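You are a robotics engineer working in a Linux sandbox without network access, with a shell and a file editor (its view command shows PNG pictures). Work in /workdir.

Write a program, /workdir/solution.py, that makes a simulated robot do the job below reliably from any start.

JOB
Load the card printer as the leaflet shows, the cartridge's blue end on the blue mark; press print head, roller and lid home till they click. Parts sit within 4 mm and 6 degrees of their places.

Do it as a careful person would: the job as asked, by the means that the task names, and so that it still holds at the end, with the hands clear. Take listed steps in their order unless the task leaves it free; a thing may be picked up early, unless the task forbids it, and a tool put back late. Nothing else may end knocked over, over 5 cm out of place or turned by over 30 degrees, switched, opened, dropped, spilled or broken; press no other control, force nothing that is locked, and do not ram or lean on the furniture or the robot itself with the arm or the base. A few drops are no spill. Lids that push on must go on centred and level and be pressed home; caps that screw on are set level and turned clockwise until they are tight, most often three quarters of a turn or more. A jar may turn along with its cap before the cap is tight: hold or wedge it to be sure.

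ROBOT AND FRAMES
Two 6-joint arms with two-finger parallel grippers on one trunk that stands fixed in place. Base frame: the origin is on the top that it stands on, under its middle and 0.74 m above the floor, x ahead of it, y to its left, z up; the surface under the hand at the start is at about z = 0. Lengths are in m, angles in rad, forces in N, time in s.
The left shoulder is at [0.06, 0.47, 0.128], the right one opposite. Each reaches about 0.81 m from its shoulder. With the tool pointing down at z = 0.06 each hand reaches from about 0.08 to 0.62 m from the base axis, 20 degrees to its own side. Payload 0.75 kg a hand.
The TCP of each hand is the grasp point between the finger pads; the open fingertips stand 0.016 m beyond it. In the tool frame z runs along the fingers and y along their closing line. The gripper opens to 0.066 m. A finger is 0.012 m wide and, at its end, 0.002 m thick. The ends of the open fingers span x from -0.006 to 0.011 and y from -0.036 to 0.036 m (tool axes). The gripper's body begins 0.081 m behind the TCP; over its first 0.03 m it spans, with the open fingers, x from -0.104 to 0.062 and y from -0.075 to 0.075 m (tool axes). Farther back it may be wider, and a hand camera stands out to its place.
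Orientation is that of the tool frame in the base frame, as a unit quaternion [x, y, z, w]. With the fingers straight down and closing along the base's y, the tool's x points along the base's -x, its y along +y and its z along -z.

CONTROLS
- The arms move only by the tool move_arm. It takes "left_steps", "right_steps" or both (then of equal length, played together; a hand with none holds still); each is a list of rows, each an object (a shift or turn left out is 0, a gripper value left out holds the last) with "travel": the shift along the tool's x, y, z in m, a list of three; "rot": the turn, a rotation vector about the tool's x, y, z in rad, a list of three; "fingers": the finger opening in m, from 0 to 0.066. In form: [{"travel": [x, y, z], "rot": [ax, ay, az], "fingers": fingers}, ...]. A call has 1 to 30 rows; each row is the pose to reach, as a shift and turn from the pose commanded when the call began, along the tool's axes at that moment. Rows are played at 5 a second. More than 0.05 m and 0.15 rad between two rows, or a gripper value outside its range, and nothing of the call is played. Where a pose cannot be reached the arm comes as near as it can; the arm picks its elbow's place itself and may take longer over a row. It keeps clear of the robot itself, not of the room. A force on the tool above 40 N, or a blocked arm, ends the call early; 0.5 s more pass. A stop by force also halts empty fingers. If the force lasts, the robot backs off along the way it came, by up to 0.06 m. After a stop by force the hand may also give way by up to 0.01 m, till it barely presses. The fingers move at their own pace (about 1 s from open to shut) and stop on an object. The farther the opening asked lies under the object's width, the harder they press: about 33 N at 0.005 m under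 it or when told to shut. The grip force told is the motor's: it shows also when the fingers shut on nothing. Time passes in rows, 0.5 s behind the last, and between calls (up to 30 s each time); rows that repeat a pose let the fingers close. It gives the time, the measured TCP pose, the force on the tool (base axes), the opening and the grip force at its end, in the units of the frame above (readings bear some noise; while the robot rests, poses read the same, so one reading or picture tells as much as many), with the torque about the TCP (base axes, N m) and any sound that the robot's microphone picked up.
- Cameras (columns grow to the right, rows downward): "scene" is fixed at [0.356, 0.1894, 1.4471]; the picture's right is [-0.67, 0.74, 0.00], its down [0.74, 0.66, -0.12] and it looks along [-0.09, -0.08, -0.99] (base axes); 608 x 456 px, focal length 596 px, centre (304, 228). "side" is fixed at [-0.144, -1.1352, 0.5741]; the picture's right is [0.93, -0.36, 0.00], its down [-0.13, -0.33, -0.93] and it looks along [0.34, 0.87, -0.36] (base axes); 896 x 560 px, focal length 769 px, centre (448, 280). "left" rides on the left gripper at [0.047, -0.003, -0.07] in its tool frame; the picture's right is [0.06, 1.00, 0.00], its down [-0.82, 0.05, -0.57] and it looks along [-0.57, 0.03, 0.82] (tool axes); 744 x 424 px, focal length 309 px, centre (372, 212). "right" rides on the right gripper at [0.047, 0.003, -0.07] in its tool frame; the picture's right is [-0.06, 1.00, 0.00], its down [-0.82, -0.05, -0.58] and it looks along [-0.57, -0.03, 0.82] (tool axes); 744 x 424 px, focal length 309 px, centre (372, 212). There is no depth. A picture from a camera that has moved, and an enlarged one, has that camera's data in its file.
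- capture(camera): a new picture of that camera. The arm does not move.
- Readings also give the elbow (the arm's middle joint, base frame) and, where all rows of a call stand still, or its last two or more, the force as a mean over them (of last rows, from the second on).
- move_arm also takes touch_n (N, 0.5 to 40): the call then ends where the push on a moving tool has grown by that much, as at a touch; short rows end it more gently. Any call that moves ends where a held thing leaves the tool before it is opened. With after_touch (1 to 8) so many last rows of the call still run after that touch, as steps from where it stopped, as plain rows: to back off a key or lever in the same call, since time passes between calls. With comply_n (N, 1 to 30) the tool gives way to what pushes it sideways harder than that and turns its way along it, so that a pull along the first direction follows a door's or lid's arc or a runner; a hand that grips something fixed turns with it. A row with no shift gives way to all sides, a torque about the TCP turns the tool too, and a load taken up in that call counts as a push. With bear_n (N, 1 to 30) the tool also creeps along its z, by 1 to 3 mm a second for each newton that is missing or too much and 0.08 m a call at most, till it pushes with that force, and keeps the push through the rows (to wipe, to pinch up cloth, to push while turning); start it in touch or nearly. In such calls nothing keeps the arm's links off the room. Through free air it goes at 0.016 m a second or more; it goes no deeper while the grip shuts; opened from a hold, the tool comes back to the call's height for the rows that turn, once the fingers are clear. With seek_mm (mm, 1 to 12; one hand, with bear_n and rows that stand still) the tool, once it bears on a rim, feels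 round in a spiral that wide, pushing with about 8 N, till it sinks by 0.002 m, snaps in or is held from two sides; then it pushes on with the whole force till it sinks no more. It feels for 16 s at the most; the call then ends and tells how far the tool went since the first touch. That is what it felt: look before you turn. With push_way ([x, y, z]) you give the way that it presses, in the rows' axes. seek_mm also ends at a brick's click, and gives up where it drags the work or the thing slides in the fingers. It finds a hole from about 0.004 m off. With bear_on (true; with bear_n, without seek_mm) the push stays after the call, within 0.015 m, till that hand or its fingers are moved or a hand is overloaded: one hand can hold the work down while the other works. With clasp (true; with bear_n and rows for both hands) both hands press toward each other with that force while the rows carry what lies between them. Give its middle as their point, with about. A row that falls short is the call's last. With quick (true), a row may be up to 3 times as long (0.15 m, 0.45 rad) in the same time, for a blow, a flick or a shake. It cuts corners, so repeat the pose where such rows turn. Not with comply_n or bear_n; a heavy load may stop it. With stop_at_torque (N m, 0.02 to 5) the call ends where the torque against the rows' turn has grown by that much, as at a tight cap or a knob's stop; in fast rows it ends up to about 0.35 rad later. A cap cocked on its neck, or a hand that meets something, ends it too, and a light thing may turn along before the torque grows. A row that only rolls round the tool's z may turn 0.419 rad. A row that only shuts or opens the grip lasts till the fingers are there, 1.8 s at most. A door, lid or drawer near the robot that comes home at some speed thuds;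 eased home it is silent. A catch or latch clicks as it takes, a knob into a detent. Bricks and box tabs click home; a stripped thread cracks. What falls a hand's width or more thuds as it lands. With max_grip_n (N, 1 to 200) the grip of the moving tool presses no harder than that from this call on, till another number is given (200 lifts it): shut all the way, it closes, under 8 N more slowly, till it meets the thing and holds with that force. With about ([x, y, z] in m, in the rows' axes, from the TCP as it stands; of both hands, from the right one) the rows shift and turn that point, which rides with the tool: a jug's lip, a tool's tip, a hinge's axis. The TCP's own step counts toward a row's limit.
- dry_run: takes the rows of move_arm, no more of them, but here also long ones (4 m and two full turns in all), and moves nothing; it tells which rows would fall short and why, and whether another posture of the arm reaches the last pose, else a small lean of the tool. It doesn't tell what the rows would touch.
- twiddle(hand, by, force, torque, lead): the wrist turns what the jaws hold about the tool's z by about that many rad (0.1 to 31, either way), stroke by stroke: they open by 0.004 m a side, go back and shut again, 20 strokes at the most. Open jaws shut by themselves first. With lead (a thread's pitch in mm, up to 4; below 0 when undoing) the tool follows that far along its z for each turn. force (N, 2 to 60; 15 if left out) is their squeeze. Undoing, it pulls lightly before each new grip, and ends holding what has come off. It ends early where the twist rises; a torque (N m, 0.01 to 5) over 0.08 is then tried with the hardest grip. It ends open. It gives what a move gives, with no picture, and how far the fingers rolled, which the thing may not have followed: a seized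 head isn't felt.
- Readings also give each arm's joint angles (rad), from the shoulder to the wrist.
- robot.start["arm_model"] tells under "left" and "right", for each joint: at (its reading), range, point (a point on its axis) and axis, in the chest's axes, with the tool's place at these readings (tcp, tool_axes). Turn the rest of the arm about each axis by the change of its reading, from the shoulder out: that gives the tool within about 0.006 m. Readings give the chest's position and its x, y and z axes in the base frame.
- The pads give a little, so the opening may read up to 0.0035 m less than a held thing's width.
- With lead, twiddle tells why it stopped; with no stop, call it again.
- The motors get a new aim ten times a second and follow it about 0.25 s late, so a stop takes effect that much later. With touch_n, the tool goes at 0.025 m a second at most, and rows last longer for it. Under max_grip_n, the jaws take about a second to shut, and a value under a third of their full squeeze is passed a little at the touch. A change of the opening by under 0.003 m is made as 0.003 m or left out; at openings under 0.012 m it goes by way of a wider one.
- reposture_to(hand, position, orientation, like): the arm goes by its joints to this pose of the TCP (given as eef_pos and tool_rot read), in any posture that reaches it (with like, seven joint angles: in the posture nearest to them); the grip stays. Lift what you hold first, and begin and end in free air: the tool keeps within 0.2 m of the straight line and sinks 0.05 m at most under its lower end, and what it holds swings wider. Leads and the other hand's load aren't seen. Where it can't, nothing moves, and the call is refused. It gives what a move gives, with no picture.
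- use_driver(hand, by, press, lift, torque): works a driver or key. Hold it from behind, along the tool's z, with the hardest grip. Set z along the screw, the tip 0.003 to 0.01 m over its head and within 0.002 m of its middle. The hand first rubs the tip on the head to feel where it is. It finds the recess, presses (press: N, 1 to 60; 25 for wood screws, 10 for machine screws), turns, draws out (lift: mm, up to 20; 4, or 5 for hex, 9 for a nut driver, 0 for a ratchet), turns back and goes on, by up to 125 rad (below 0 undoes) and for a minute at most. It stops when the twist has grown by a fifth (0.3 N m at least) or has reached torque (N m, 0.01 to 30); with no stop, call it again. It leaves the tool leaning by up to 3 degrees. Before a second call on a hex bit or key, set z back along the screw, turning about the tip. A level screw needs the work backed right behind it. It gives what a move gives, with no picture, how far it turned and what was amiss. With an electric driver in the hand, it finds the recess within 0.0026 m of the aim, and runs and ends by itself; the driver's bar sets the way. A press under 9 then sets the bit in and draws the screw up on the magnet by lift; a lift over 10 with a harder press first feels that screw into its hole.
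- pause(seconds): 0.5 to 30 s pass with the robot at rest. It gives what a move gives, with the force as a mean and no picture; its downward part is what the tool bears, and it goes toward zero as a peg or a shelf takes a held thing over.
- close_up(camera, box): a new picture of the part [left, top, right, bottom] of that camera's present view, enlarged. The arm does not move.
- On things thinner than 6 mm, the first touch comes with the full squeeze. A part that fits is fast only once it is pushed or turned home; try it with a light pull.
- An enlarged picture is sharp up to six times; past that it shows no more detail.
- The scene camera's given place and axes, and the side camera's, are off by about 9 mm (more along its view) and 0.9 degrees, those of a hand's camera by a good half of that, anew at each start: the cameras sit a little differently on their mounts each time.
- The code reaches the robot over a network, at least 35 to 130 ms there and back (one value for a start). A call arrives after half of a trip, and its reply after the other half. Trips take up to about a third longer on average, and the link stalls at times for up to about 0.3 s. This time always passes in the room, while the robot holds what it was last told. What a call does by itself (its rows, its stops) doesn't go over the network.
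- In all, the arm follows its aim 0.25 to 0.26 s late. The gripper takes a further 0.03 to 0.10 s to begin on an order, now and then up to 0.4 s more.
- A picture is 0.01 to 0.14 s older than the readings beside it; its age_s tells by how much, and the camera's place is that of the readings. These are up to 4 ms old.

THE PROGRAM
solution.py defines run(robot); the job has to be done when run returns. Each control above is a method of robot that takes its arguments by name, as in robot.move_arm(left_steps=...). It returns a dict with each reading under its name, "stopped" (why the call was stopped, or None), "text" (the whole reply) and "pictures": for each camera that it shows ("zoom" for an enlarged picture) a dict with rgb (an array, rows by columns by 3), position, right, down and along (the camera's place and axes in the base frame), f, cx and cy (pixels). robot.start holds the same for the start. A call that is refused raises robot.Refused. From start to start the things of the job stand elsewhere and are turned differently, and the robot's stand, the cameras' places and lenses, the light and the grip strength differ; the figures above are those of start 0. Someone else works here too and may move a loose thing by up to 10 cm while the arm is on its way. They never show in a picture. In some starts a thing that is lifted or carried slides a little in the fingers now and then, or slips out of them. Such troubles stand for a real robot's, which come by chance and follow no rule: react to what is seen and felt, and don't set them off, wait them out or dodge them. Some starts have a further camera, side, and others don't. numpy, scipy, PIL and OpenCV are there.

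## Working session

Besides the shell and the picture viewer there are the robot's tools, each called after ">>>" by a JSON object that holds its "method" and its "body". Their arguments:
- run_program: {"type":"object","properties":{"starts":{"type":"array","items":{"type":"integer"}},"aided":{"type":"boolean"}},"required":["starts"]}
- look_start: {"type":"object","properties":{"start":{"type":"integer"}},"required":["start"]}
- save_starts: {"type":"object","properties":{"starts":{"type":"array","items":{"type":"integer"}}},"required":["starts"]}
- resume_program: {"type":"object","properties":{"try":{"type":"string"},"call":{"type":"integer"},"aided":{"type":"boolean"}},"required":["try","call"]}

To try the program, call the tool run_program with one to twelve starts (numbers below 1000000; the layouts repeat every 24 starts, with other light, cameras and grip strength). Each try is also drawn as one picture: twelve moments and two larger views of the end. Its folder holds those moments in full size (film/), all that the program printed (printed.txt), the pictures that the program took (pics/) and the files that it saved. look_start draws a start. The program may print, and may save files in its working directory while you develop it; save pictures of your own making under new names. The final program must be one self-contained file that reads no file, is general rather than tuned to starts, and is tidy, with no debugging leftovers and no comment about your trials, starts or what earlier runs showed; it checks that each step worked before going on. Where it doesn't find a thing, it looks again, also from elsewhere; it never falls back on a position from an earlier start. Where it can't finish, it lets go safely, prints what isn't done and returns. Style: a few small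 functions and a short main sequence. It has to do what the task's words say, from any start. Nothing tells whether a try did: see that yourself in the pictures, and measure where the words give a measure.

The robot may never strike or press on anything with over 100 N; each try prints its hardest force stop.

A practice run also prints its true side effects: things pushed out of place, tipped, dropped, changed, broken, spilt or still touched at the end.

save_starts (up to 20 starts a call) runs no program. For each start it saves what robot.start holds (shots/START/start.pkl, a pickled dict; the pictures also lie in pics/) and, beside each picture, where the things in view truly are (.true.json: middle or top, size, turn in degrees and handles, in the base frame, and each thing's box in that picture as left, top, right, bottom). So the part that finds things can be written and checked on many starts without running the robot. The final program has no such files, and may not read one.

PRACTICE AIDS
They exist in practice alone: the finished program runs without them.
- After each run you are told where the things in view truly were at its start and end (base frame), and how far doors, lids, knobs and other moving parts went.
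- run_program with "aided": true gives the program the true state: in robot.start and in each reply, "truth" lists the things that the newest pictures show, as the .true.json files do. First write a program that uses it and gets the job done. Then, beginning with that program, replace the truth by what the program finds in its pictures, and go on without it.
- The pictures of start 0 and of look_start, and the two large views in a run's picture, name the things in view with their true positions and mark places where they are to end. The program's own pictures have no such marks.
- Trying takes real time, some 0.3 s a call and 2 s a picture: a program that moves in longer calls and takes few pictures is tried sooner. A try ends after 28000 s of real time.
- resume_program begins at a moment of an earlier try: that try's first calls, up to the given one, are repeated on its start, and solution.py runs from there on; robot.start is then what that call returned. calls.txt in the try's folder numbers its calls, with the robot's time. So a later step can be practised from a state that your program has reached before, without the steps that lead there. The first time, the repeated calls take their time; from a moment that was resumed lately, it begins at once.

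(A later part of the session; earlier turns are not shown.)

```bash
cd /workdir; cat src/c_vision.py dev.py build.py kin.py solution.py
```

```text
# ---------------------------------------------------------------- finding things in pictures

FINGER = MM * np.array([(x, y, z) for z, xs, ys in ((16, (-6, 11), (0, 2.5)), (-40, (-26, 29), (1, 20)),
                                                    (-52, (-28, 31), (1, 23))) for x in xs for y in ys])


def table_colour(rgb, fallback):
    r, g, b = pixels = rgb[::3, ::3].reshape(-1, 3).T.astype(float)
    green = (g > 1.035 * r) & (g < 1.3 * r) & (g > 1.1 * b) & (g < 1.4 * b) & (g > 70) & (g < 245)
    return np.median(pixels[:, green], axis=1) if green.mean() > 0.06 else fallback


class View:
    """One picture with its camera's pose, made ready for matching. `free` marks what nothing hides."""

    def __init__(self, rgb, f, centre, pose, table, free=None):
        self.rgb, self.f, self.centre, self.pose, self.table = rgb, f, np.array(centre), pose, table
        self.free = np.ones(rgb.shape[:2], np.uint8) if free is None else free
        smooth = cv2.GaussianBlur(rgb.astype(np.float32), (0, 0), 0.7)
        self.tone = np.sqrt(smooth / 255 + 0.02)
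        gains = np.array([0.87, 1, 0.89]) * table[1] / table
        r, g, b = np.log(np.where(smooth.min(2, keepdims=True) > 235, 255, smooth * gains) + 10).transpose(2, 0, 1)
        cues = (r - g, g - b, (r + g + b) / 3 - np.log(0.92 * table[1] + 10))
        self.colours = np.ones((BEHIND + 1,) + g.shape, np.float32)
        for layer, bounds in zip(self.colours, COLOURS.values()):
            for cue, (low, high), soft in zip(cues, bounds, (0.07, 0.07, 0.25)):
                layer *= np.clip(0.7 + np.minimum(cue - low, high - cue) / soft, 0, 1)
        self.smaller = {}

    def pixels(self, points):
        return self.centre + self.f * points[..., :2] / np.maximum(points[..., 2:], 1e-3)

    def rays(self, uv):
        return np.concatenate([(uv - self.centre) / self.f, np.ones_like(uv[..., :1])], -1)

    def at(self, uv):
        h, w = self.free.shape
        return np.round(uv[..., 1]).astype(int).clip(0, h - 1), np.round(uv[..., 0]).astype(int).clip(0, w - 1)

    def shows(self, uv):
        return (uv > 2).all(-1) & (uv < np.array(self.free.shape[::-1]) - 3).all(-1) & (self.free[self.at(uv)] > 0)

    def blank(self, points, grow=3):
        """Mark the outline of these points (camera frame) as hidden."""
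        hull = cv2.convexHull(self.pixels(points).clip(-9000, 9000).astype(np.int32))
        cv2.fillConvexPoly(self.free, hull, 0)
        cv2.polylines(self.free, [hull], True, 0, 2 * grow)

    def shrunk(self, k):
        """This view at 1/k of its size, with a map of edges for each of eight directions."""
        if k not in self.smaller:
            h, w = np.array(self.free.shape) // k
            rgb, free = (cv2.resize(a[:h * k, :w * k], (w, h), interpolation=cv2.INTER_AREA)
                         for a in (self.rgb, self.free))
            small = self.smaller[k] = View(rgb, self.f / k, (self.centre + 0.5) / k - 0.5, self.pose, self.table, free)
            gx, gy = cv2.Sobel(small.tone, -1, 1, 0) / 4, cv2.Sobel(small.tone, -1, 0, 1) / 4
            slopes = [norm(gx * np.cos(a) + gy * np.sin(a), axis=2) for a in np.arange(8) * np.pi / 8]
            clear = [(slopes[i] - slopes[i - 4] - 0.01).clip(0).astype(np.float32) for i in range(8)]
            small.edges = [cv2.GaussianBlur(cv2.dilate(g / (g + 0.04), np.ones((3, 3))), (0, 0), 0.8) for g in clear]
        return self.smaller[k]


def seen_edges(shape, view, M, others=(), whole=False):
    """The shape's edge points that show at pose M (camera frame): points, pixels, normals, weights."""
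    eye = inv(M)[:3, 3]
    points, sharp, along, weight = shape.outline(eye)
    ahead = apply(M, points)
    uv = view.pixels(ahead)
    k = np.flatnonzero((weight > 0) & (ahead[:, 2] > 0.02) & (whole | view.shows(uv)))
    k = k[shape.cast(eye, sharp[k], -0.25 * MM)[0] > 1]
    for other, B in others:
        k = k[other.cast(inv(B)[:3, 3], apply(inv(B), ahead[k]), MM)[0] > 1]
    step = unit(view.pixels(apply(M, points[k] + along[k] * MM)) - uv[k])
    return points[k], uv[k], step[:, ::-1] * [-1, 1], weight[k]


def tints_at(shape, view, M, uv):
    return shape.cast(inv(M)[:3, 3], apply(inv(M), view.rays(uv)))[1]


def edge_candidates(shape, view, M, uv, normal, reach):
    """Across each edge point: the offsets (pixels) of the likeliest edges in the picture, and how likely they are."""
    steps = np.arange(-reach - 2, reach + 3)
    line = uv[:, None] + steps[:, None] * normal[:, None]
    beside = normal[:, None, ::-1] * [2, -2]
    tone = sum(cv2.remap(view.tone, (line + k * beside).astype(np.float32), None, cv2.INTER_LINEAR,
                         borderMode=cv2.BORDER_REPLICATE) for k in (-1, 0, 1)) / 3
    slope = norm(tone[:, 2:] - tone[:, :-2], axis=2)
    before, here, after = slope[:, :-2], slope[:, 1:-1], slope[:, 2:]
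    peak = (here >= before) & (here > after)
    offsets = steps[2:-2] + peak * 0.5 * (after - before) / np.maximum(2 * here - before - after, 1e-6)
    a, b = (tints_at(shape, view, M, uv + k * normal)[:, None] for k in (-2, 2))
    rows, columns = view.at(line)
    like_a, like_b = view.colours[a, rows, columns], view.colours[b, rows, columns]
    side_a = np.where((a >= ANY) & (b < ANY), 1 - 0.8 * like_b[:, :-4], like_a[:, :-4])
    side_b = np.where((b >= ANY) & (a < ANY), 1 - 0.8 * like_a[:, 4:], like_b[:, 4:])
    likely = peak * ((here - 0.012) / (here + 0.03)).clip(0) * (0.35 + 0.65 * side_a) * (0.35 + 0.65 * side_b)
    best = np.argsort(-likely, axis=1)[:, :5]
    return np.take_along_axis(offsets, best, 1), np.take_along_axis(likely, best, 1), np.where(a == b, 0.5, 1)[:, 0]


def fit(shape, view, M, sigma, others=(), prior=None, reaches=(10, 4, 3)):
    """Lay the shape's edges on the picture's. Gives the pose (camera frame), a score and the pose's information.

    `sigma` says how far the pose may be from `prior` (or M), as shift and turn in the shape's own axes.
    """
    prior, stiff = M if prior is None else prior, np.diag(1 / np.array(sigma, float) ** 2)
    random = np.random.default_rng(0)
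    for reach in reaches:
        points, uv, normal, weight = seen_edges(shape, view, M, others)
        if len(points) < 12:
            return M, 0., stiff
        offsets, likely, worth = edge_candidates(shape, view, M, uv, normal, reach)
        weight = weight * worth
        ahead = apply(M, points)
        push = np.c_[normal, -(normal * ahead[:, :2]).sum(1) / ahead[:, 2]] * view.f / ahead[:, 2:] @ M[:3, :3]
        J, away = np.c_[push, np.cross(points, push)], untwist(inv(prior) @ M)
        weight *= min(1, 60 / weight.sum())
        spread = np.linalg.cholesky(inv(J.T @ J / len(J) * 6 / (0.45 * reach) ** 2 + stiff))
        x = random.normal(size=(40 if reach > 3 else 1, 6)) @ spread.T
        x[0] = 0
        for blur in np.r_[np.geomspace(max(0.25 * reach, 0.8), 0.8, 7), 0.8]:
            match = likely * np.exp(-0.5 * ((offsets - (x @ J.T)[..., None]) / blur) ** 2)
            share = weight[:, None] * match / (match.sum(2, keepdims=True) + 0.15) / blur ** 2
            H = (J.T * share.sum(2)[:, None]) @ J + stiff
            x = np.linalg.solve(H, ((share * offsets).sum(2) @ J - stiff @ away)[..., None])[..., 0]
        best = np.argmax(np.log(match.sum(2) + 0.15) @ weight - 0.5 * ((x + away) ** 2) @ stiff.diagonal())
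        M = M @ twist(x[best])
    return M, match[best].max(1) @ weight / weight.sum(), H[best]


def slide(shape, view, M, radius, others=(), behind='table'):
    """Slide the shape's picture at pose M by up to `radius` (m at its distance): the best score and pixel shift."""
    size = norm(np.ptp(shape.boxes.reshape(-1, 3), axis=0)) * view.f / max(M[2, 3], 0.05)
    k = max(1, int(size / 70))
    small = view.shrunk(k)
    _, uv, normal, weight = (a[::1 + len(shape.edges) // 500] for a in seen_edges(shape, small, M, others, True))
    if len(uv) < 12:
        return -1., np.zeros(2)
    spots = np.vstack([uv + s * normal for s in (-2.5, 2.5)] + [uv[::2] + s * normal[::2] for s in (-7, 7)])
    tints = tints_at(shape, small, M, spots)
    tints[tints == BEHIND] = TINT[behind]
    bins = np.round(np.arctan2(normal[:, 1], normal[:, 0]) / np.pi * 8).astype(int) % 8
    r = int(radius * small.f / M[2, 3]) + 1
    layers = [(small.edges[b], uv[bins == b], weight[bins == b] / weight.sum(), 0.3) for b in set(bins)]
    groups = set(tints) - {ANY}
    layers += [(small.colours[t], spots[tints == t], np.full((tints == t).sum(), 1 / (tints == t).sum() / len(groups)),
                0.5 if t == TINT[behind] else 0.25) for t in groups]
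    low = np.floor(spots.min(0)).astype(int) - r - 1
    extent = tuple(int(v) for v in np.ceil(spots.max(0)).astype(int) + r + 2 - low)
    if max(extent) > 1200:
        return -1., np.zeros(2)
    window = np.float32([[1, 0, -low[0]], [0, 1, -low[1]]])
    free = cv2.warpAffine(small.free, window, extent) > 0
    total = 0
    for layer, where, share, unseen in layers:
        layer = np.where(free, cv2.warpAffine(layer, window, extent), np.float32(unseen))
        for (u, v), s in zip(np.round(where).astype(int) - low - r, share.astype(np.float32)):
            total = total + s * layer[v:v + 2 * r + 1, u:u + 2 * r + 1]
    v, u = np.unravel_index(total.argmax(), total.shape)
    return total[v, u] / 2, k * np.array([u - r, v - r], float)


def search(shape, view, guesses, radius, sigma, others=(), behind='table', keep=3):
    """The best match near any of the guessed poses (base frame), sliding them on their level.

    Gives its score, its pose and the pose's information.
    """
    back, found = inv(view.pose), []
    middle = shape.boxes.reshape(-1, 3).mean(0)
    others = [(other, back @ T) for other, T in others]
    for T in guesses:
        score, by = slide(shape, view, back @ T, radius, others, behind)
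        here = apply(T, middle)
        ray = view.pose[:3, :3] @ view.rays(view.pixels(apply(back, here)) + by)
        if ray[2] < -0.1:
            there = view.pose[:3, 3] + ray * (here[2] - view.pose[2, 3]) / ray[2]
            found.append((score, shift(*there - here) @ T))
    best = (0., guesses[0], np.zeros((6, 6)))
    for _, T in sorted(found, key=lambda item: -item[0])[:keep]:
        size = norm(np.ptp(shape.boxes.reshape(-1, 3), axis=0)) * view.f / norm((back @ T)[:3, 3])
        reach = int(np.clip(size / 18, 4, 14))
        M, edges, information = fit(shape, view, back @ T, sigma, others, reaches=(reach, reach, 4, 3))
        score = 0.5 * edges + 0.5 * slide(shape, view, M, 0, others, behind)[0]
        if score > best[0]:
            best = (score, view.pose @ M, information)
    return best
import pickle, json, time, os
os.system('python3 /workdir/build.py')
from core import *
from mont import mont
np.set_printoptions(precision=2,suppress=True,linewidth=200)
U=np.r_[[1e3]*3,[1/DEG]*3]
def rd(r,h):
    T=shift(*r[h+'_eef_pos']); T[:3,:3]=Rotation.from_quat(r[h+'_tool_rot']).as_matrix(); return T
def mkview(pic,r=None,h=None):
    T=shift(*pic['position']); u,_,vt=np.linalg.svd(np.array([pic['right'],pic['down'],pic['along']]).T); T[:3,:3]=u@vt
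    v=View(pic['rgb'],pic['f'],(pic['cx']-.5,pic['cy']-.5),T,table_colour(pic['rgb'],np.array([136.,148,122])))
    if h:
        v.tool=rd(r,h); v.h=h; v.r=r
        for g in (-1,1): v.blank(apply(inv(T)@v.tool,(FINGER+[0,r[h+'_width']/2,0])*[1,g,1]),int(v.f/30))
    return v
def load(f): return {n:mkview(list(r['pictures'].values())[0],a,h) for n,h,a,r in pickle.load(open(f,'rb'))}
NAME={'ribbon cartridge':'cartridge','card hopper':'hopper','blank card pack':'pack','card weight':'weight','print head':'head','cleaning roller':'roller','printer lid':'lid','card printer':'printer','card printer leaflet':'leaflet'}
def truth(things):
    out={}
    for t in things:
        n=NAME[t['name']]; y=t['yaw']*DEG
        out[n]=shift(*t['centre'])@(turn(2,y)@turn(1,np.pi/2) if t['tilt']>45 else turn(2,y+(0 if n in('head','roller') else np.pi/2)))@shift(z=-t['size'][2]/2)
    return out
def draw(name,v,T,im=None,z=1,col=(255,0,255),others=()):
    if im is None: im=cv2.resize((255*(v.rgb/255.)**.7).astype(np.uint8),None,fx=z,fy=z,interpolation=cv2.INTER_CUBIC)
    P,uv,n,w=seen_edges(SHAPES.get(name,name) if isinstance(name,str) else name,v,inv(v.pose)@T,others)
    for p in (uv+.5)*z-.5: cv2.circle(im,tuple(int(x) for x in p*16),14,col,-1,cv2.LINE_AA,4)
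    return im
import glob,sys
parts=sorted(glob.glob('/workdir/src/[a-z]_*.py'))
open('/workdir/core.py','w').write('\n\n'.join(open(p).read() for p in parts))
import numpy as np
from scipy.spatial.transform import Rotation as Rot
def rot(axis, angle):
    c, s = np.cos(angle), np.sin(angle)
    i, j = (axis + 1) % 3, (axis + 2) % 3
    T = np.eye(4)
    T[i, i] = T[j, j] = c
    T[i, j], T[j, i] = -s, s
    return T
def shift(x=0., y=0., z=0.):
    T = np.eye(4); T[:3, 3] = x, y, z
    return T
inv=np.linalg.inv
FLANGE=np.array([[0,0,1.,0.1997],[0,1,0,0],[-1,0,0,0],[0,0,0,1]])
LO=np.array([-3.05,-1.815,0.035,-3.05,-1.83,-3.05]); HI=np.array([3.05,1.22,3.1,3.05,2.2,3.05])
SIDE={'left':1,'right':-1}
def links(h,q):
    m=-SIDE[h]
    T=shift(0.06,0.47*SIDE[h],0.128)@rot(2,m*q[0]); out=[T]
    for S in (rot(1,q[1]), shift(0.06,0,0.3)@rot(1,q[2]-np.pi/2), shift(0.2)@rot(0,m*q[3]), shift(0.1)@rot(1,q[4]), rot(0,m*q[5]), FLANGE):
        T=T@S; out.append(T)
    return out
def fk(h,q): return links(h,q)[-1]
def jac(h,q):
    L=links(h,q); m=-SIDE[h]; p=L[-1][:3,3]
    ax=np.array([L[0][:3,2]*m,L[1][:3,1],L[2][:3,1],L[3][:3,0]*m,L[4][:3,1],L[5][:3,0]*m])
    return np.vstack([np.cross(ax,p-np.array([l[:3,3] for l in L[:6]])).T,ax.T])
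def ik(h,T):
    m=-SIDE[h]; F=T@inv(FLANGE); w=F[:3,3]-[0.06,0.47*SIDE[h],0.128]
    a=np.arctan2(w[1],w[0]); r=np.hypot(w[0],w[1]); d=np.linalg.norm(w); u=np.hypot(0.06,0.3); off=np.arctan2(0.06,0.3)
    c=(d*d-u*u-0.09)/(0.6*u)
    if abs(c)>1: return None
    e=np.arccos(c)
    q1=np.arctan2(r,w[2])-np.arctan2(0.3*np.sin(e),u+0.3*np.cos(e))-off; q2=e+off
    M=(rot(2,a)@rot(1,q1+q2-np.pi/2))[:3,:3].T@F[:3,:3]
    return np.array([m*a,q1,q2,m*np.arctan2(M[1,0],-M[2,0]),np.arccos(np.clip(M[0,0],-1,1)),m*np.arctan2(M[0,1],M[0,2])])
def tool(p,yaw=0,lean=0,side=0):
    return shift(*p)@rot(2,np.radians(yaw))@rot(1,np.pi)@rot(1,np.radians(lean))@rot(0,np.radians(side))
def read(r,h):
    T=np.eye(4); T[:3,3]=r[h+'_eef_pos']; T[:3,:3]=Rot.from_quat(r[h+'_tool_rot']).as_matrix(); return T
def joints(r,h): return np.delete(r[h+'_joint angles'],2)
def rv(T): return Rot.from_matrix(T[:3,:3]).as_rotvec()
class Arm:
    def __init__(s,robot,h):
        s.robot=robot; s.h=h; s.r=robot.start; s.q=ik(h,read(s.r,h))
    def play(s,qs,f=None,**kw):
        for i in range(0,len(qs),30):
            B=inv(fk(s.h,s.q)); rows=[]
            for q in qs[i:i+30]:
                D=B@fk(s.h,q); rows.append(dict(travel=list(D[:3,3]),rot=list(rv(D))))
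                if f is not None: rows[-1]['fingers']=f
            s.r=s.robot.move_arm(**{s.h+'_steps':rows},**kw); s.q=q
        return s.r
    def to(s,q,hold=1,step=0.04,**kw):
        if np.shape(q)==(4,4): q=ik(s.h,q)
        assert q is not None and (q>LO).all() and (q<HI).all(), q
        n=1
        while True:
            qs=np.linspace(s.q,q,n+1); Ts=[fk(s.h,x) for x in qs]
            D=[inv(a)@b for a,b in zip(Ts,Ts[1:])]
            if max(np.linalg.norm(d[:3,3]) for d in D)<step and max(np.linalg.norm(rv(d)) for d in D)<0.14: break
            n+=1+n//8
        return s.play(list(qs[1:])+[q]*hold,**kw)
import sys, os, pickle, time, numpy as np
sys.path.insert(0,'/workdir')
from kin import *
def run(robot):
    A={h:Arm(robot,h) for h in SIDE}; mv=[]; rng=np.random.default_rng(0)
    c=[t for t in robot.start['truth'] if t['name']=='card printer'][0]['centre']
    A['right'].to(tool([0.3,-0.45,0.25]))
    for h,p in (('left',[c[0]-0.03,c[1]+0.08,0.18]),('left',[0.15,0.2,0.18]),('right',[c[0]-0.03,c[1]-0.05,0.18])):
        if h=='right': A['left'].to(tool([0.3,0.45,0.25]))
        a=A[h]; q0=ik(h,tool(p)); a.to(q0)
        for i in range(45):
            s=[0.03,0.012,0.005][i%3]
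            q=(q0 if i%3==0 else a.q)+np.clip(rng.normal(size=6),-1.7,1.7)*s*np.array([1,0.7,1,1.5,1.5,2])
            r=a.to(q,hold=2); pic=robot.capture(camera=h) if (p[0]>0.2 and i<30) else None
            mv.append((h,q,r,pic))
    pickle.dump((robot.start,mv),open('mv.pkl','wb'))
```

```bash
cd /workdir; cat cal2.py; cat t1.py t2.py lst.py; python3 lst.py | head -150
```

```text
from dev import *
import core
def calibrate(make,par,views,Ts,rounds=(6,5,4,3,3,3,3),soft=1.5,fixed=()):
    names=[k for k in par if k not in fixed]; par={k:v+0.0013 for k,v in par.items()}; p0=np.array([par[k] for k in names]); Ms=[inv(v.pose)@T for v,T in zip(views,Ts)]; n_=len(names); N=n_+6*len(views)
    for it,reach in enumerate(rounds):
        S=make(par); alt=[make({**par,k:par[k]+0.001}) for k in names]; rows=[];offs=[];ws=[];lk=[]
        for i,v in enumerate(views):
            Ms[i]=M=fit(S,v,Ms[i],[.02]*3+[.05]*3,reaches=(8,4,3))[0]
            P,uv,n,w=seen_edges(S,v,M); eye=inv(M)[:3,3]; A=S.outline(eye)[0]; k=np.argmin(norm(P[:,None]-A[None],axis=2),1)
            o,l,wo=edge_candidates(S,v,M,uv,n,reach+3); C=apply(M,P); g=np.c_[n,-(n*C[:,:2]).sum(1)/C[:,2]]*v.f/C[:,2:]@M[:3,:3]
            J=np.zeros((len(P),N)); J[:,n_+6*i:n_+6*i+6]=np.c_[g,np.cross(P,g)]
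            for j,B in enumerate(alt):
                if len(B.edges)==len(S.edges): J[:,j]=((B.outline(eye)[0][k]-P)*g).sum(1).clip(-.02,.02)/0.001
            rows.append(J); offs.append(o); lk.append(l); ws.append(w*wo)
        J,o,l,w=np.vstack(rows),np.vstack(offs),np.vstack(lk),np.concatenate(ws); x=np.zeros(N); W=np.r_[np.full(n_,1/soft**2),np.tile([1e4]*3+[1e2]*3,len(views))]
        x0=np.r_[np.array([par[k] for k in names])-p0,np.zeros(N-n_)]
        for b in np.geomspace(reach*.4,.8,6):
            m=l*np.exp(-.5*((o-(J@x)[:,None])/b)**2); s=w[:,None]*m/(m.sum(1,keepdims=True)+.15)/b**2
            H=J.T@(J*s.sum(1)[:,None])+np.diag(W); x=np.linalg.solve(H,J.T@(s*o).sum(1)-W*x0)
        for j,kk in enumerate(names): par[kk]+=x[j]
        Ms=[M@twist(x[n_+6*i:n_+6*i+6]) for i,M in enumerate(Ms)]
    print(', '.join(f'{k}={par[k]:.2f}({s:.1f})' for k,s in zip(names,np.sqrt(np.diag(inv(H))))),'| score',round(m.max(1)@w/w.sum(),3))
    return par,[v.pose@M for v,M in zip(views,Ms)]
def printer(p):
    s = Shape(7); F=p['F']; B=p['B']
    s.block(span(75), span(175), (2, p['zd']), 'white', p['br'], weight=0.3)
    s.block(span(p['wx']), span(p['wy'], B), (p['zd'], p['wz']), joined='z')
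    s.boxes, s.tints = s.boxes[:1], s.tints[:1]
    s.walls(B, p['wx']-p['wt'], p['wy']-p['wt'], p['wt'], (50, p['wz']), 'white')
    s.walls(B, p['wx']-p['ri'], p['wy']-p['ri'], p['ri']-p['rt'], (p['wz'], 105), 'dark')
    s.walls(B, p['wx']-p['ri'], p['wy']-p['ri'], p['ri']-p['ro'], (p['wz'], p['wz']+.3), 'dark')
    s.box(span(56), span(92, B), (50, F), 'dark')
    s.box(span(32), span(48, p['T']), (50, p['t0']), 'dark')
    for d, z in ((p['wt'],p['wz']),(p['ri'], p['wz']), (p['ri'], 105), (p['rt'], 105),(p['ro'], p['wz'])):
        s.rectangle(span(p['wx']-d), span(p['wy']-d, B), z, 0.5)
    for y, colour in ((p['H'] - 40, 'blue'), (p['H'] + 40, 'orange')):
        s.box(span(20), span(14, y), (50, p['zm']), colour)
        s.rectangle(span(20), span(14, y), p['zm'], 3)
    s.socket(p['H'], 30+p['gc'], 12+p['gc'], (F, p['g1'], p['g2']), p['gt'], 'green')
    s.socket(p['R'], 33+p['gc'], 10+p['gc'], (F, p['g1'], p['g2']), p['gt'], 'yellow')
    s.socket(p['H'], 38+p['cc'], 60+p['cc'], (F, p['c1'], p['c2']), p['ct'], 'dark')
    s.socket(p['T'], 31+p['tc'], 47+p['tc'], (p['t0'], p['t1'], p['t2']), p['tt'], 'dark')
    return s
def roller(p):
    s = Shape(2.5)
    s.block(span(10), span(33), (p['z1'], p['z2']), 'yellow', p['r'])
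    s.block(span(p['tx']), span(p['ty']), (p['z2']-2, p['zt']), 'yellow', p['rt'], 'z')
    for g in (-1, 1):
        s.block(span(10), (p['ey'] * g, 33 * g), (0, p['z1']), 'yellow', p['r'], 'Z')
        s.box(span(5.5 + 1.8 * g), span(30), span(5.5 - 1.8 * g, p['cz']))
        for k in (-1, 1):
            s.edge((p['cr'] * g, -29, p['cz'] + p['cr'] * k), (p['cr'] * g, 29, p['cz'] + p['cr'] * k), (g, 0, 0, 0, 0, k), p['cr'], 0.4)
    return s
if __name__=='__main__':
    V=load('parts1.pkl'); o=pickle.load(open('t1.pkl','rb')); TR=truth(json.load(open('shots/1/pics/000_scene.true.json'))['things'])
    ns=[n for n in V if n.startswith('roller')]
    par,Ts=calibrate(roller,dict(z1=19,z2=22,r=1,tx=6,ty=13.5,zt=42.5,rt=2,ey=30,cz=9.5,cr=8),[V[n] for n in ns],[o[n.rstrip('_z')][1] for n in ns])
    for n,T in zip(ns,Ts): print(n,gap(TR['roller'],T)*U)
    ns=[n for n in V if n[:3] in('bay','tra')]
    par,Ts=calibrate(printer,dict(F=60.4,B=65,H=85,R=-3,T=-110,zd=59,br=8,wx=68,wy=104,wz=98,wt=12,ri=10.3,rt=6.8,ro=4,t0=60,zm=60.8,gc=.5,g1=64.7,g2=67.5,gt=3,cc=.6,c1=67.5,c2=72,ct=3,tc=.6,t1=66,t2=72,tt=3),[V[n] for n in ns],[o[n.rstrip('_z') if 'tray_0' not in n else 'tray_0_z'][1] for n in ns])
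    for n,T in zip(ns,Ts): print(n,gap(TR['printer'],T)*U)
    S=printer(par); D=dict(zip(ns,Ts))
    def crop(n,x,y,w=260,h=170,z=3): return draw(S,V[n],D[n],z=z)[y*z:(y+h)*z,x*z:(x+w)*z]
    mont([crop('bay_0_z',430,30),crop('tray_0_z',420,0)],'v.png')
from dev import *
V=load('parts1.pkl'); TR=truth(json.load(open('shots/1/pics/000_scene.true.json'))['things']); out={}
for n,v in V.items():
    k=n.split('_')[0]; k={'cart':'cartridge','bay':'printer','tray':'printer'}.get(k,k); t=time.time()
    sc,T,H=search(SHAPES[k],v,[moved(TR[k],[0,0,.003,0,0,a*DEG]) for a in (-4,3)],.03,[.02]*3+[.05]*3); out[n]=(k,T)
    print(f'{n:14s} {sc:.2f}',gap(TR[k],T)*U,np.sqrt(np.diag(inv(H)))*U,f'{time.time()-t:.1f}s')
pickle.dump(out,open('t1.pkl','wb'))
from dev import *
V=load('parts1.pkl'); o=pickle.load(open('t1.pkl','rb'))
def crop(n,x,y,w=260,h=170,z=3): return draw(o[n][0],V[n],o[n][1],z=z)[y*z:(y+h)*z,x*z:(x+w)*z]
mont([crop('bay_0_z',430,30),crop('tray_0_z',420,0),crop('roller_-85_z',290,0),crop('roller_-130_z',190,20)],'v.png')
import pickle, json, glob, sys, os
for s in range(24):
    f=f'shots/{s}/pics/000_scene.true.json'
    if not os.path.exists(f): continue
    d=pickle.load(open(f'shots/{s}/start.pkl','rb'))
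    print('START',s,list(d['pictures']), d['left_eef_pos'], d['right_eef_pos'], d['pictures']['scene']['position'], d['pictures']['scene']['f'], d['pictures']['scene']['rgb'].shape, d['pictures']['left']['rgb'].shape, d['pictures']['left']['f'])
    seen={}
    for f in glob.glob(f'shots/{s}/pics/*.true.json'):
        for t in json.load(open(f))['things']:
            seen[t['name']]=t
    for n in sorted(seen):
        t=seen[n]; print('   %-22s'%n, t['centre'], t['size'], t['yaw'], t['tilt'], t['foot_top_z'], {k:v for k,v in t.items() if k not in('name','centre','size','yaw','tilt','foot_top_z','box')} or '')
START 0 ['scene', 'right', 'left', 'side'] [0.2921, 0.2005, 0.3013] [0.2811, -0.0594, 0.2727] [0.356  0.1894 1.4471] 595.5 (456, 608, 3) (424, 744, 3) 309.2
   blank card pack        [0.255, 0.377, 0.015] [0.086, 0.054, 0.03] -41.0 0 [0.0, 0.03] 
   card hopper            [0.162, -0.159, 0.028] [0.094, 0.062, 0.056] 96.0 0 [0.0, 0.056] 
   card printer           [0.305, -0.015, 0.053] [0.35, 0.15, 0.105] -90.0 0 [0.0, 0.105] 
   card printer leaflet   [0.564, 0.009, 0.133] [0.42, 0.193, 0.265] -86.0 0 [0.0, 0.265] 
   card weight            [0.118, 0.225, 0.017] [0.084, 0.052, 0.034] 6.0 0 [0.0, 0.034] 
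   cleaning roller        [0.56, 0.336, 0.01] [0.02, 0.066, 0.044] 46.0 90 [0.0, 0.02] 
   print head             [0.413, 0.098, 0.012] [0.024, 0.06, 0.029] -174.0 90 [0.0, 0.024] 
   printer lid            [0.328, -0.341, 0.028] [0.208, 0.136, 0.056] -93.0 0 [0.0, 0.056] 
   ribbon cartridge       [0.349, 0.266, 0.031] [0.12, 0.076, 0.062] -5.0 0 [0.0, 0.062] 
START 1 ['scene', 'right', 'left', 'side'] [0.3121, 0.166, 0.2847] [0.3386, -0.0947, 0.2376] [-0.0464 -0.089   1.1798] 621.0 (456, 608, 3) (424, 744, 3) 309.2
   blank card pack        [0.167, 0.267, 0.015] [0.086, 0.054, 0.03] 108.0 0 [0.0, 0.03] 
   card hopper            [0.188, -0.2, 0.028] [0.094, 0.062, 0.056] 140.0 0 [0.0, 0.056] 
   card printer           [0.355, -0.065, 0.053] [0.35, 0.15, 0.105] -90.0 0 [0.0, 0.105] 
   card printer leaflet   [0.605, -0.036, 0.133] [0.42, 0.193, 0.265] -87.0 0 [0.0, 0.265] 
   card weight            [0.323, 0.387, 0.017] [0.084, 0.052, 0.034] 88.0 0 [0.0, 0.034] 
   cleaning roller        [0.184, -0.05, 0.01] [0.02, 0.066, 0.044] -40.0 90 [0.0, 0.02] 
   print head             [0.171, 0.147, 0.012] [0.024, 0.06, 0.029] 83.0 90 [0.0, 0.024] 
   printer lid            [0.487, -0.388, 0.028] [0.208, 0.136, 0.056] 79.0 0 [0.0, 0.056] 
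   ribbon cartridge       [0.411, 0.225, 0.031] [0.12, 0.076, 0.062] -83.0 0 [0.0, 0.062] 
START 2 ['scene', 'right', 'left', 'side'] [0.3466, 0.2868, 0.2401] [0.3433, -0.0721, 0.2376] [ 0.0523 -0.0339  1.1207] 475.2 (456, 608, 3) (424, 744, 3) 309.2
   blank card pack        [0.358, 0.446, 0.015] [0.086, 0.054, 0.03] -148.0 0 [0.0, 0.03] 
   card hopper            [0.112, -0.141, 0.028] [0.094, 0.062, 0.056] -85.0 0 [0.0, 0.056] 
   card printer           [0.355, -0.015, 0.053] [0.35, 0.15, 0.105] -90.0 0 [0.0, 0.105] 
   card printer leaflet   [0.612, -0.014, 0.133] [0.42, 0.193, 0.265] -92.0 0 [0.0, 0.265] 
   card weight            [0.615, 0.306, 0.017] [0.084, 0.052, 0.034] -121.0 0 [0.0, 0.034] 
   cleaning roller        [0.222, 0.247, 0.01] [0.02, 0.066, 0.044] 93.0 90 [0.0, 0.02] 
   print head             [0.31, 0.283, 0.012] [0.024, 0.06, 0.029] -173.0 90 [0.0, 0.024] 
   printer lid            [0.402, -0.4, 0.028] [0.208, 0.136, 0.056] 98.0 0 [0.0, 0.056] 
   ribbon cartridge       [0.417, 0.221, 0.031] [0.12, 0.076, 0.062] 7.0 0 [0.0, 0.062] 
START 3 ['scene', 'right', 'left', 'side'] [0.3394, 0.29, 0.2791] [0.2843, -0.0341, 0.2374] [-0.1624  0.2283  1.4722] 626.4 (456, 608, 3) (424, 744, 3) 309.2
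   blank card pack        [0.386, 0.304, 0.015] [0.086, 0.054, 0.03] -64.0 0 [0.0, 0.03] 
   card hopper            [0.116, -0.07, 0.028] [0.094, 0.062, 0.056] 145.0 0 [0.0, 0.056] 
   card printer           [0.355, 0.035, 0.053] [0.35, 0.15, 0.105] -90.0 0 [0.0, 0.105] 
   card printer leaflet   [0.634, 0.04, 0.133] [0.42, 0.193, 0.265] -90.0 0 [0.0, 0.265] 
   card weight            [0.487, 0.113, 0.017] [0.084, 0.052, 0.034] 101.0 0 [0.0, 0.034] 
   cleaning roller        [0.599, 0.456, 0.01] [0.02, 0.066, 0.044] 99.0 90 [0.0, 0.02] 
   print head             [0.168, 0.317, 0.012] [0.024, 0.06, 0.029] -140.0 90 [0.0, 0.024] 
   printer lid            [0.444, -0.347, 0.028] [0.208, 0.136, 0.056] 96.0 0 [0.0, 0.056] 
   ribbon cartridge       [0.56, 0.34, 0.031] [0.12, 0.076, 0.062] 77.0 0 [0.0, 0.062] 
START 4 ['scene', 'right', 'left', 'side'] [0.3807, 0.2581, 0.239] [0.3359, -0.1032, 0.2376] [0.3025 0.0341 1.5712] 558.1 (456, 608, 3) (424, 744, 3) 309.2
   blank card pack        [0.377, 0.412, 0.015] [0.086, 0.054, 0.03] -50.0 0 [0.0, 0.03] 
   card hopper            [0.128, -0.118, 0.028] [0.094, 0.062, 0.056] 34.0 0 [0.0, 0.056] 
   card printer           [0.305, -0.065, 0.053] [0.35, 0.15, 0.105] -90.0 0 [0.0, 0.105] 
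   card printer leaflet   [0.545, -0.087, 0.133] [0.42, 0.193, 0.265] -89.0 0 [0.0, 0.265] 
   card weight            [0.262, 0.215, 0.017] [0.084, 0.052, 0.034] 5.0 0 [0.0, 0.034] 
   cleaning roller        [0.145, 0.018, 0.01] [0.02, 0.066, 0.044] -49.0 90 [0.0, 0.02] 
   print head             [0.167, 0.144, 0.012] [0.024, 0.06, 0.029] -135.0 90 [0.0, 0.024] 
   printer lid            [0.388, -0.465, 0.028] [0.208, 0.136, 0.056] 109.0 0 [0.0, 0.056] 
   ribbon cartridge       [0.535, 0.224, 0.031] [0.12, 0.076, 0.062] -109.0 0 [0.0, 0.062] 
START 5 ['scene', 'right', 'left', 'side'] [0.3221, 0.145, 0.239] [0.3949, -0.4696, 0.2358] [-0.178  -0.2075  1.4328] 626.4 (456, 608, 3) (424, 744, 3) 309.2
   blank card pack        [0.256, 0.334, 0.015] [0.086, 0.054, 0.03] 153.0 0 [0.0, 0.03] 
   card hopper            [0.174, -0.165, 0.028] [0.094, 0.062, 0.056] -134.0 0 [0.0, 0.056] 
   card printer           [0.355, -0.065, 0.053] [0.35, 0.15, 0.105] -90.0 0 [0.0, 0.105] 
   card printer leaflet   [0.564, 0.069, 0.133] [0.42, 0.193, 0.265] -94.0 0 [0.0, 0.265] 
   card weight            [0.398, 0.274, 0.017] [0.084, 0.052, 0.034] 81.0 0 [0.0, 0.034] 
   cleaning roller        [0.179, 0.131, 0.01] [0.02, 0.066, 0.044] -60.0 90 [0.0, 0.02] 
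   print head             [0.163, -0.02, 0.012] [0.024, 0.06, 0.029] -155.0 90 [0.0, 0.024] 
   printer lid            [0.274, -0.395, 0.028] [0.208, 0.136, 0.056] 42.0 0 [0.0, 0.056] 
   ribbon cartridge       [0.299, 0.196, 0.031] [0.12, 0.076, 0.062] -81.0 0 [0.0, 0.062] 
START 6 ['scene', 'right', 'left', 'side'] [0.2979, 0.1923, 0.2966] [0.3464, -0.0577, 0.2369] [-0.0225 -0.2752  1.1437] 542.0 (456, 608, 3) (424, 744, 3) 309.2
   blank card pack        [0.335, 0.377, 0.015] [0.086, 0.054, 0.03] -159.0 0 [0.0, 0.03] 
   card hopper            [0.16, -0.06, 0.028] [0.094, 0.062, 0.056] -50.0 0 [0.0, 0.056] 
   card printer           [0.355, -0.065, 0.053] [0.35, 0.15, 0.105] -90.0 0 [0.0, 0.105] 
   card printer leaflet   [0.569, -0.119, 0.133] [0.42, 0.193, 0.265] -91.0 0 [0.0, 0.265] 
   card weight            [0.267, 0.206, 0.017] [0.084, 0.052, 0.034] -17.0 0 [0.0, 0.034] 
   cleaning roller        [0.177, 0.107, 0.01] [0.02, 0.066, 0.044] -179.0 90 [0.0, 0.02] 
   print head             [0.137, 0.201, 0.012] [0.024, 0.06, 0.029] -127.0 90 [0.0, 0.024] 
   printer lid            [0.33, -0.398, 0.028] [0.208, 0.136, 0.056] -120.0 0 [0.0, 0.056] 
   ribbon cartridge       [0.406, 0.221, 0.031] [0.12, 0.076, 0.062] -82.0 0 [0.0, 0.062] 
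START 7 ['scene', 'right', 'left', 'side'] [0.3175, 0.387, 0.2935] [0.3941, -0.4697, 0.2014] [-0.0967  0.0301  1.1333] 536.4 (456, 608, 3) (424, 744, 3) 309.2
   blank card pack        [0.517, 0.387, 0.015] [0.086, 0.054, 0.03] -23.0 0 [0.0, 0.03] 
   card hopper            [0.179, -0.153, 0.028] [0.094, 0.062, 0.056] 123.0 0 [0.0, 0.056] 
   card printer           [0.355, 0.035, 0.053] [0.35, 0.15, 0.105] -90.0 0 [0.0, 0.105] 
   card weight            [0.107, 0.169, 0.017] [0.084, 0.052, 0.034] 167.0 0 [0.0, 0.034] 
   cleaning roller        [0.155, 0.336, 0.01] [0.02, 0.066, 0.044] -171.0 90 [0.0, 0.02] 
   print head             [0.269, 0.514, 0.012] [0.024, 0.06, 0.029] -159.0 90 [0.0, 0.024] 
   printer lid            [0.417, -0.329, 0.028] [0.208, 0.136, 0.056] 8.0 0 [0.0, 0.056] 
   ribbon cartridge       [0.338, 0.322, 0.031] [0.12, 0.076, 0.062] -126.0 0 [0.0, 0.062] 
START 8 ['scene', 'right', 'left', 'side'] [0.278, 0.0796, 0.2766] [0.3221, -0.1429, 0.2386] [-0.0072  0.1277  1.1109] 472.7 (456, 608, 3) (424, 744, 3) 309.2
   blank card pack        [0.195, 0.195, 0.015] [0.086, 0.054, 0.03] -59.0 0 [0.0, 0.03] 
   card hopper            [0.169, -0.117, 0.028] [0.094, 0.062, 0.056] 91.0 0 [0.0, 0.056] 
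   card printer           [0.355, -0.065, 0.053] [0.35, 0.15, 0.105] -90.0 0 [0.0, 0.105] 
   card printer leaflet   [0.625, -0.045, 0.133] [0.42, 0.193, 0.265] -90.0 0 [0.0, 0.265] 
   card weight            [0.4, 0.332, 0.017] [0.084, 0.052, 0.034] 16.0 0 [0.0, 0.034] 
   cleaning roller        [0.153, 0.047, 0.01] [0.02, 0.066, 0.044] 15.0 90 [0.0, 0.02] 
   print head             [0.486, -0.078, 0.012] [0.024, 0.06, 0.029] -20.0 90 [0.0, 0.024] 
   printer lid            [0.398, -0.387, 0.028] [0.208, 0.136, 0.056] 169.0 0 [0.0, 0.056] 
   ribbon cartridge       [0.384, 0.211, 0.031] [0.12, 0.076, 0.062] -18.0 0 [0.0, 0.062] 
START 9 ['scene', 'right', 'left', 'side'] [0.3171, 0.155, 0.2385] [0.3454, -0.0628, 0.2368] [-0.1308  0.2758  1.5044] 626.4 (456, 608, 3) (424, 744, 3) 309.2
   blank card pack        [0.139, 0.201, 0.015] [0.086, 0.054, 0.03] 75.0 0 [0.0, 0.03] 
   card hopper            [0.185, -0.198, 0.028] [0.094, 0.062, 0.056] 76.0 0 [0.0, 0.056] 
   card printer           [0.355, -0.015, 0.053] [0.35, 0.15, 0.105] -90.0 0 [0.0, 0.105] 
   card printer leaflet   [0.606, 0.015, 0.133] [0.42, 0.193, 0.265] -90.0 0 [0.0, 0.265] 
   card weight            [0.402, 0.414, 0.017] [0.084, 0.052, 0.034] -37.0 0 [0.0, 0.034] 
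   cleaning roller        [0.147, 0.319, 0.01] [0.02, 0.066, 0.044] 113.0 90 [0.0, 0.02] 
   print head             [0.238, 0.116, 0.012] [0.024, 0.06, 0.029] -160.0 90 [0.0, 0.024] 
   printer lid            [0.428, -0.375, 0.028] [0.208, 0.136, 0.056] -36.0 0 [0.0, 0.056] 
   ribbon cartridge       [0.404, 0.28, 0.031] [0.12, 0.076, 0.062] -17.0 0 [0.0, 0.062] 
START 10 ['scene', 'right', 'left', 'side'] [0.352, 0.3153, 0.2903] [0.394, -0.4691, 0.2016] [0.0024 0.0901 1.1739] 495.1 (456, 608, 3) (424, 744, 3) 309.2
   blank card pack        [0.218, 0.473, 0.015] [0.086, 0.054, 0.03] 116.0 0 [0.0, 0.03] 
   card hopper            [0.179, -0.085, 0.028] [0.094, 0.062, 0.056] 5.0 0 [0.0, 0.056] 
   card printer           [0.355, 0.035, 0.053] [0.35, 0.15, 0.105] -90.0 0 [0.0, 0.105] 
   card printer leaflet   [0.611, 0.031, 0.133] [0.42, 0.193, 0.265] -89.0 0 [0.0, 0.265] 
   card weight            [0.391, 0.292, 0.017] [0.084, 0.052, 0.034] 180.0 0 [0.0, 0.034] 
   cleaning roller        [0.311, 0.388, 0.01] [0.02, 0.066, 0.044] -93.0 90 [0.0, 0.02] 
   print head             [0.532, 0.316, 0.012] [0.024, 0.06, 0.029] 167.0 90 [0.0, 0.024] 
   printer lid            [0.459, -0.331, 0.028] [0.208, 0.136, 0.056] 166.0 0 [0.0, 0.056] 
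   ribbon cartridge       [0.169, 0.242, 0.031] [0.12, 0.076, 0.062] 6.0 0 [0.0, 0.062] 
START 11 ['scene', 'right', 'left', 'side'] [0.304, 0.1802, 0.2385] [0.347, -0.054, 0.238] [ 0.5563 -0.3129  1.5116] 499.7 (456, 608, 3) (424, 744, 3) 309.2
   blank card pack        [0.374, 0.412, 0.015] [0.086, 0.054, 0.03] -174.0 0 [0.0, 0.03] 
   card hopper            [0.224, -0.337, 0.028] [0.094, 0.062, 0.056] -95.0 0 [0.0, 0.056] 
   card printer           [0.355, -0.065, 0.053] [0.35, 0.15, 0.105] -90.0 0 [0.0, 0.105] 
   card printer leaflet   [0.621, -0.068, 0.133] [0.42, 0.193, 0.265] -89.0 0 [0.0, 0.265] 
   card weight            [0.29, 0.269, 0.017] [0.084, 0.052, 0.034] 3.0 0 [0.0, 0.034] 
   cleaning roller        [0.216, 0.156, 0.01] [0.02, 0.066, 0.044] -16.0 90 [0.0, 0.02] 
   print head             [0.603, 0.336, 0.012] [0.024, 0.06, 0.029] 178.0 90 [0.0, 0.024] 
   printer lid            [0.542, -0.419, 0.028] [0.208, 0.136, 0.056] -11.0 0 [0.0, 0.056] 
   ribbon cartridge       [0.446, 0.216, 0.031] [0.12, 0.076, 0.062] 89.0 0 [0.0, 0.062] 
```

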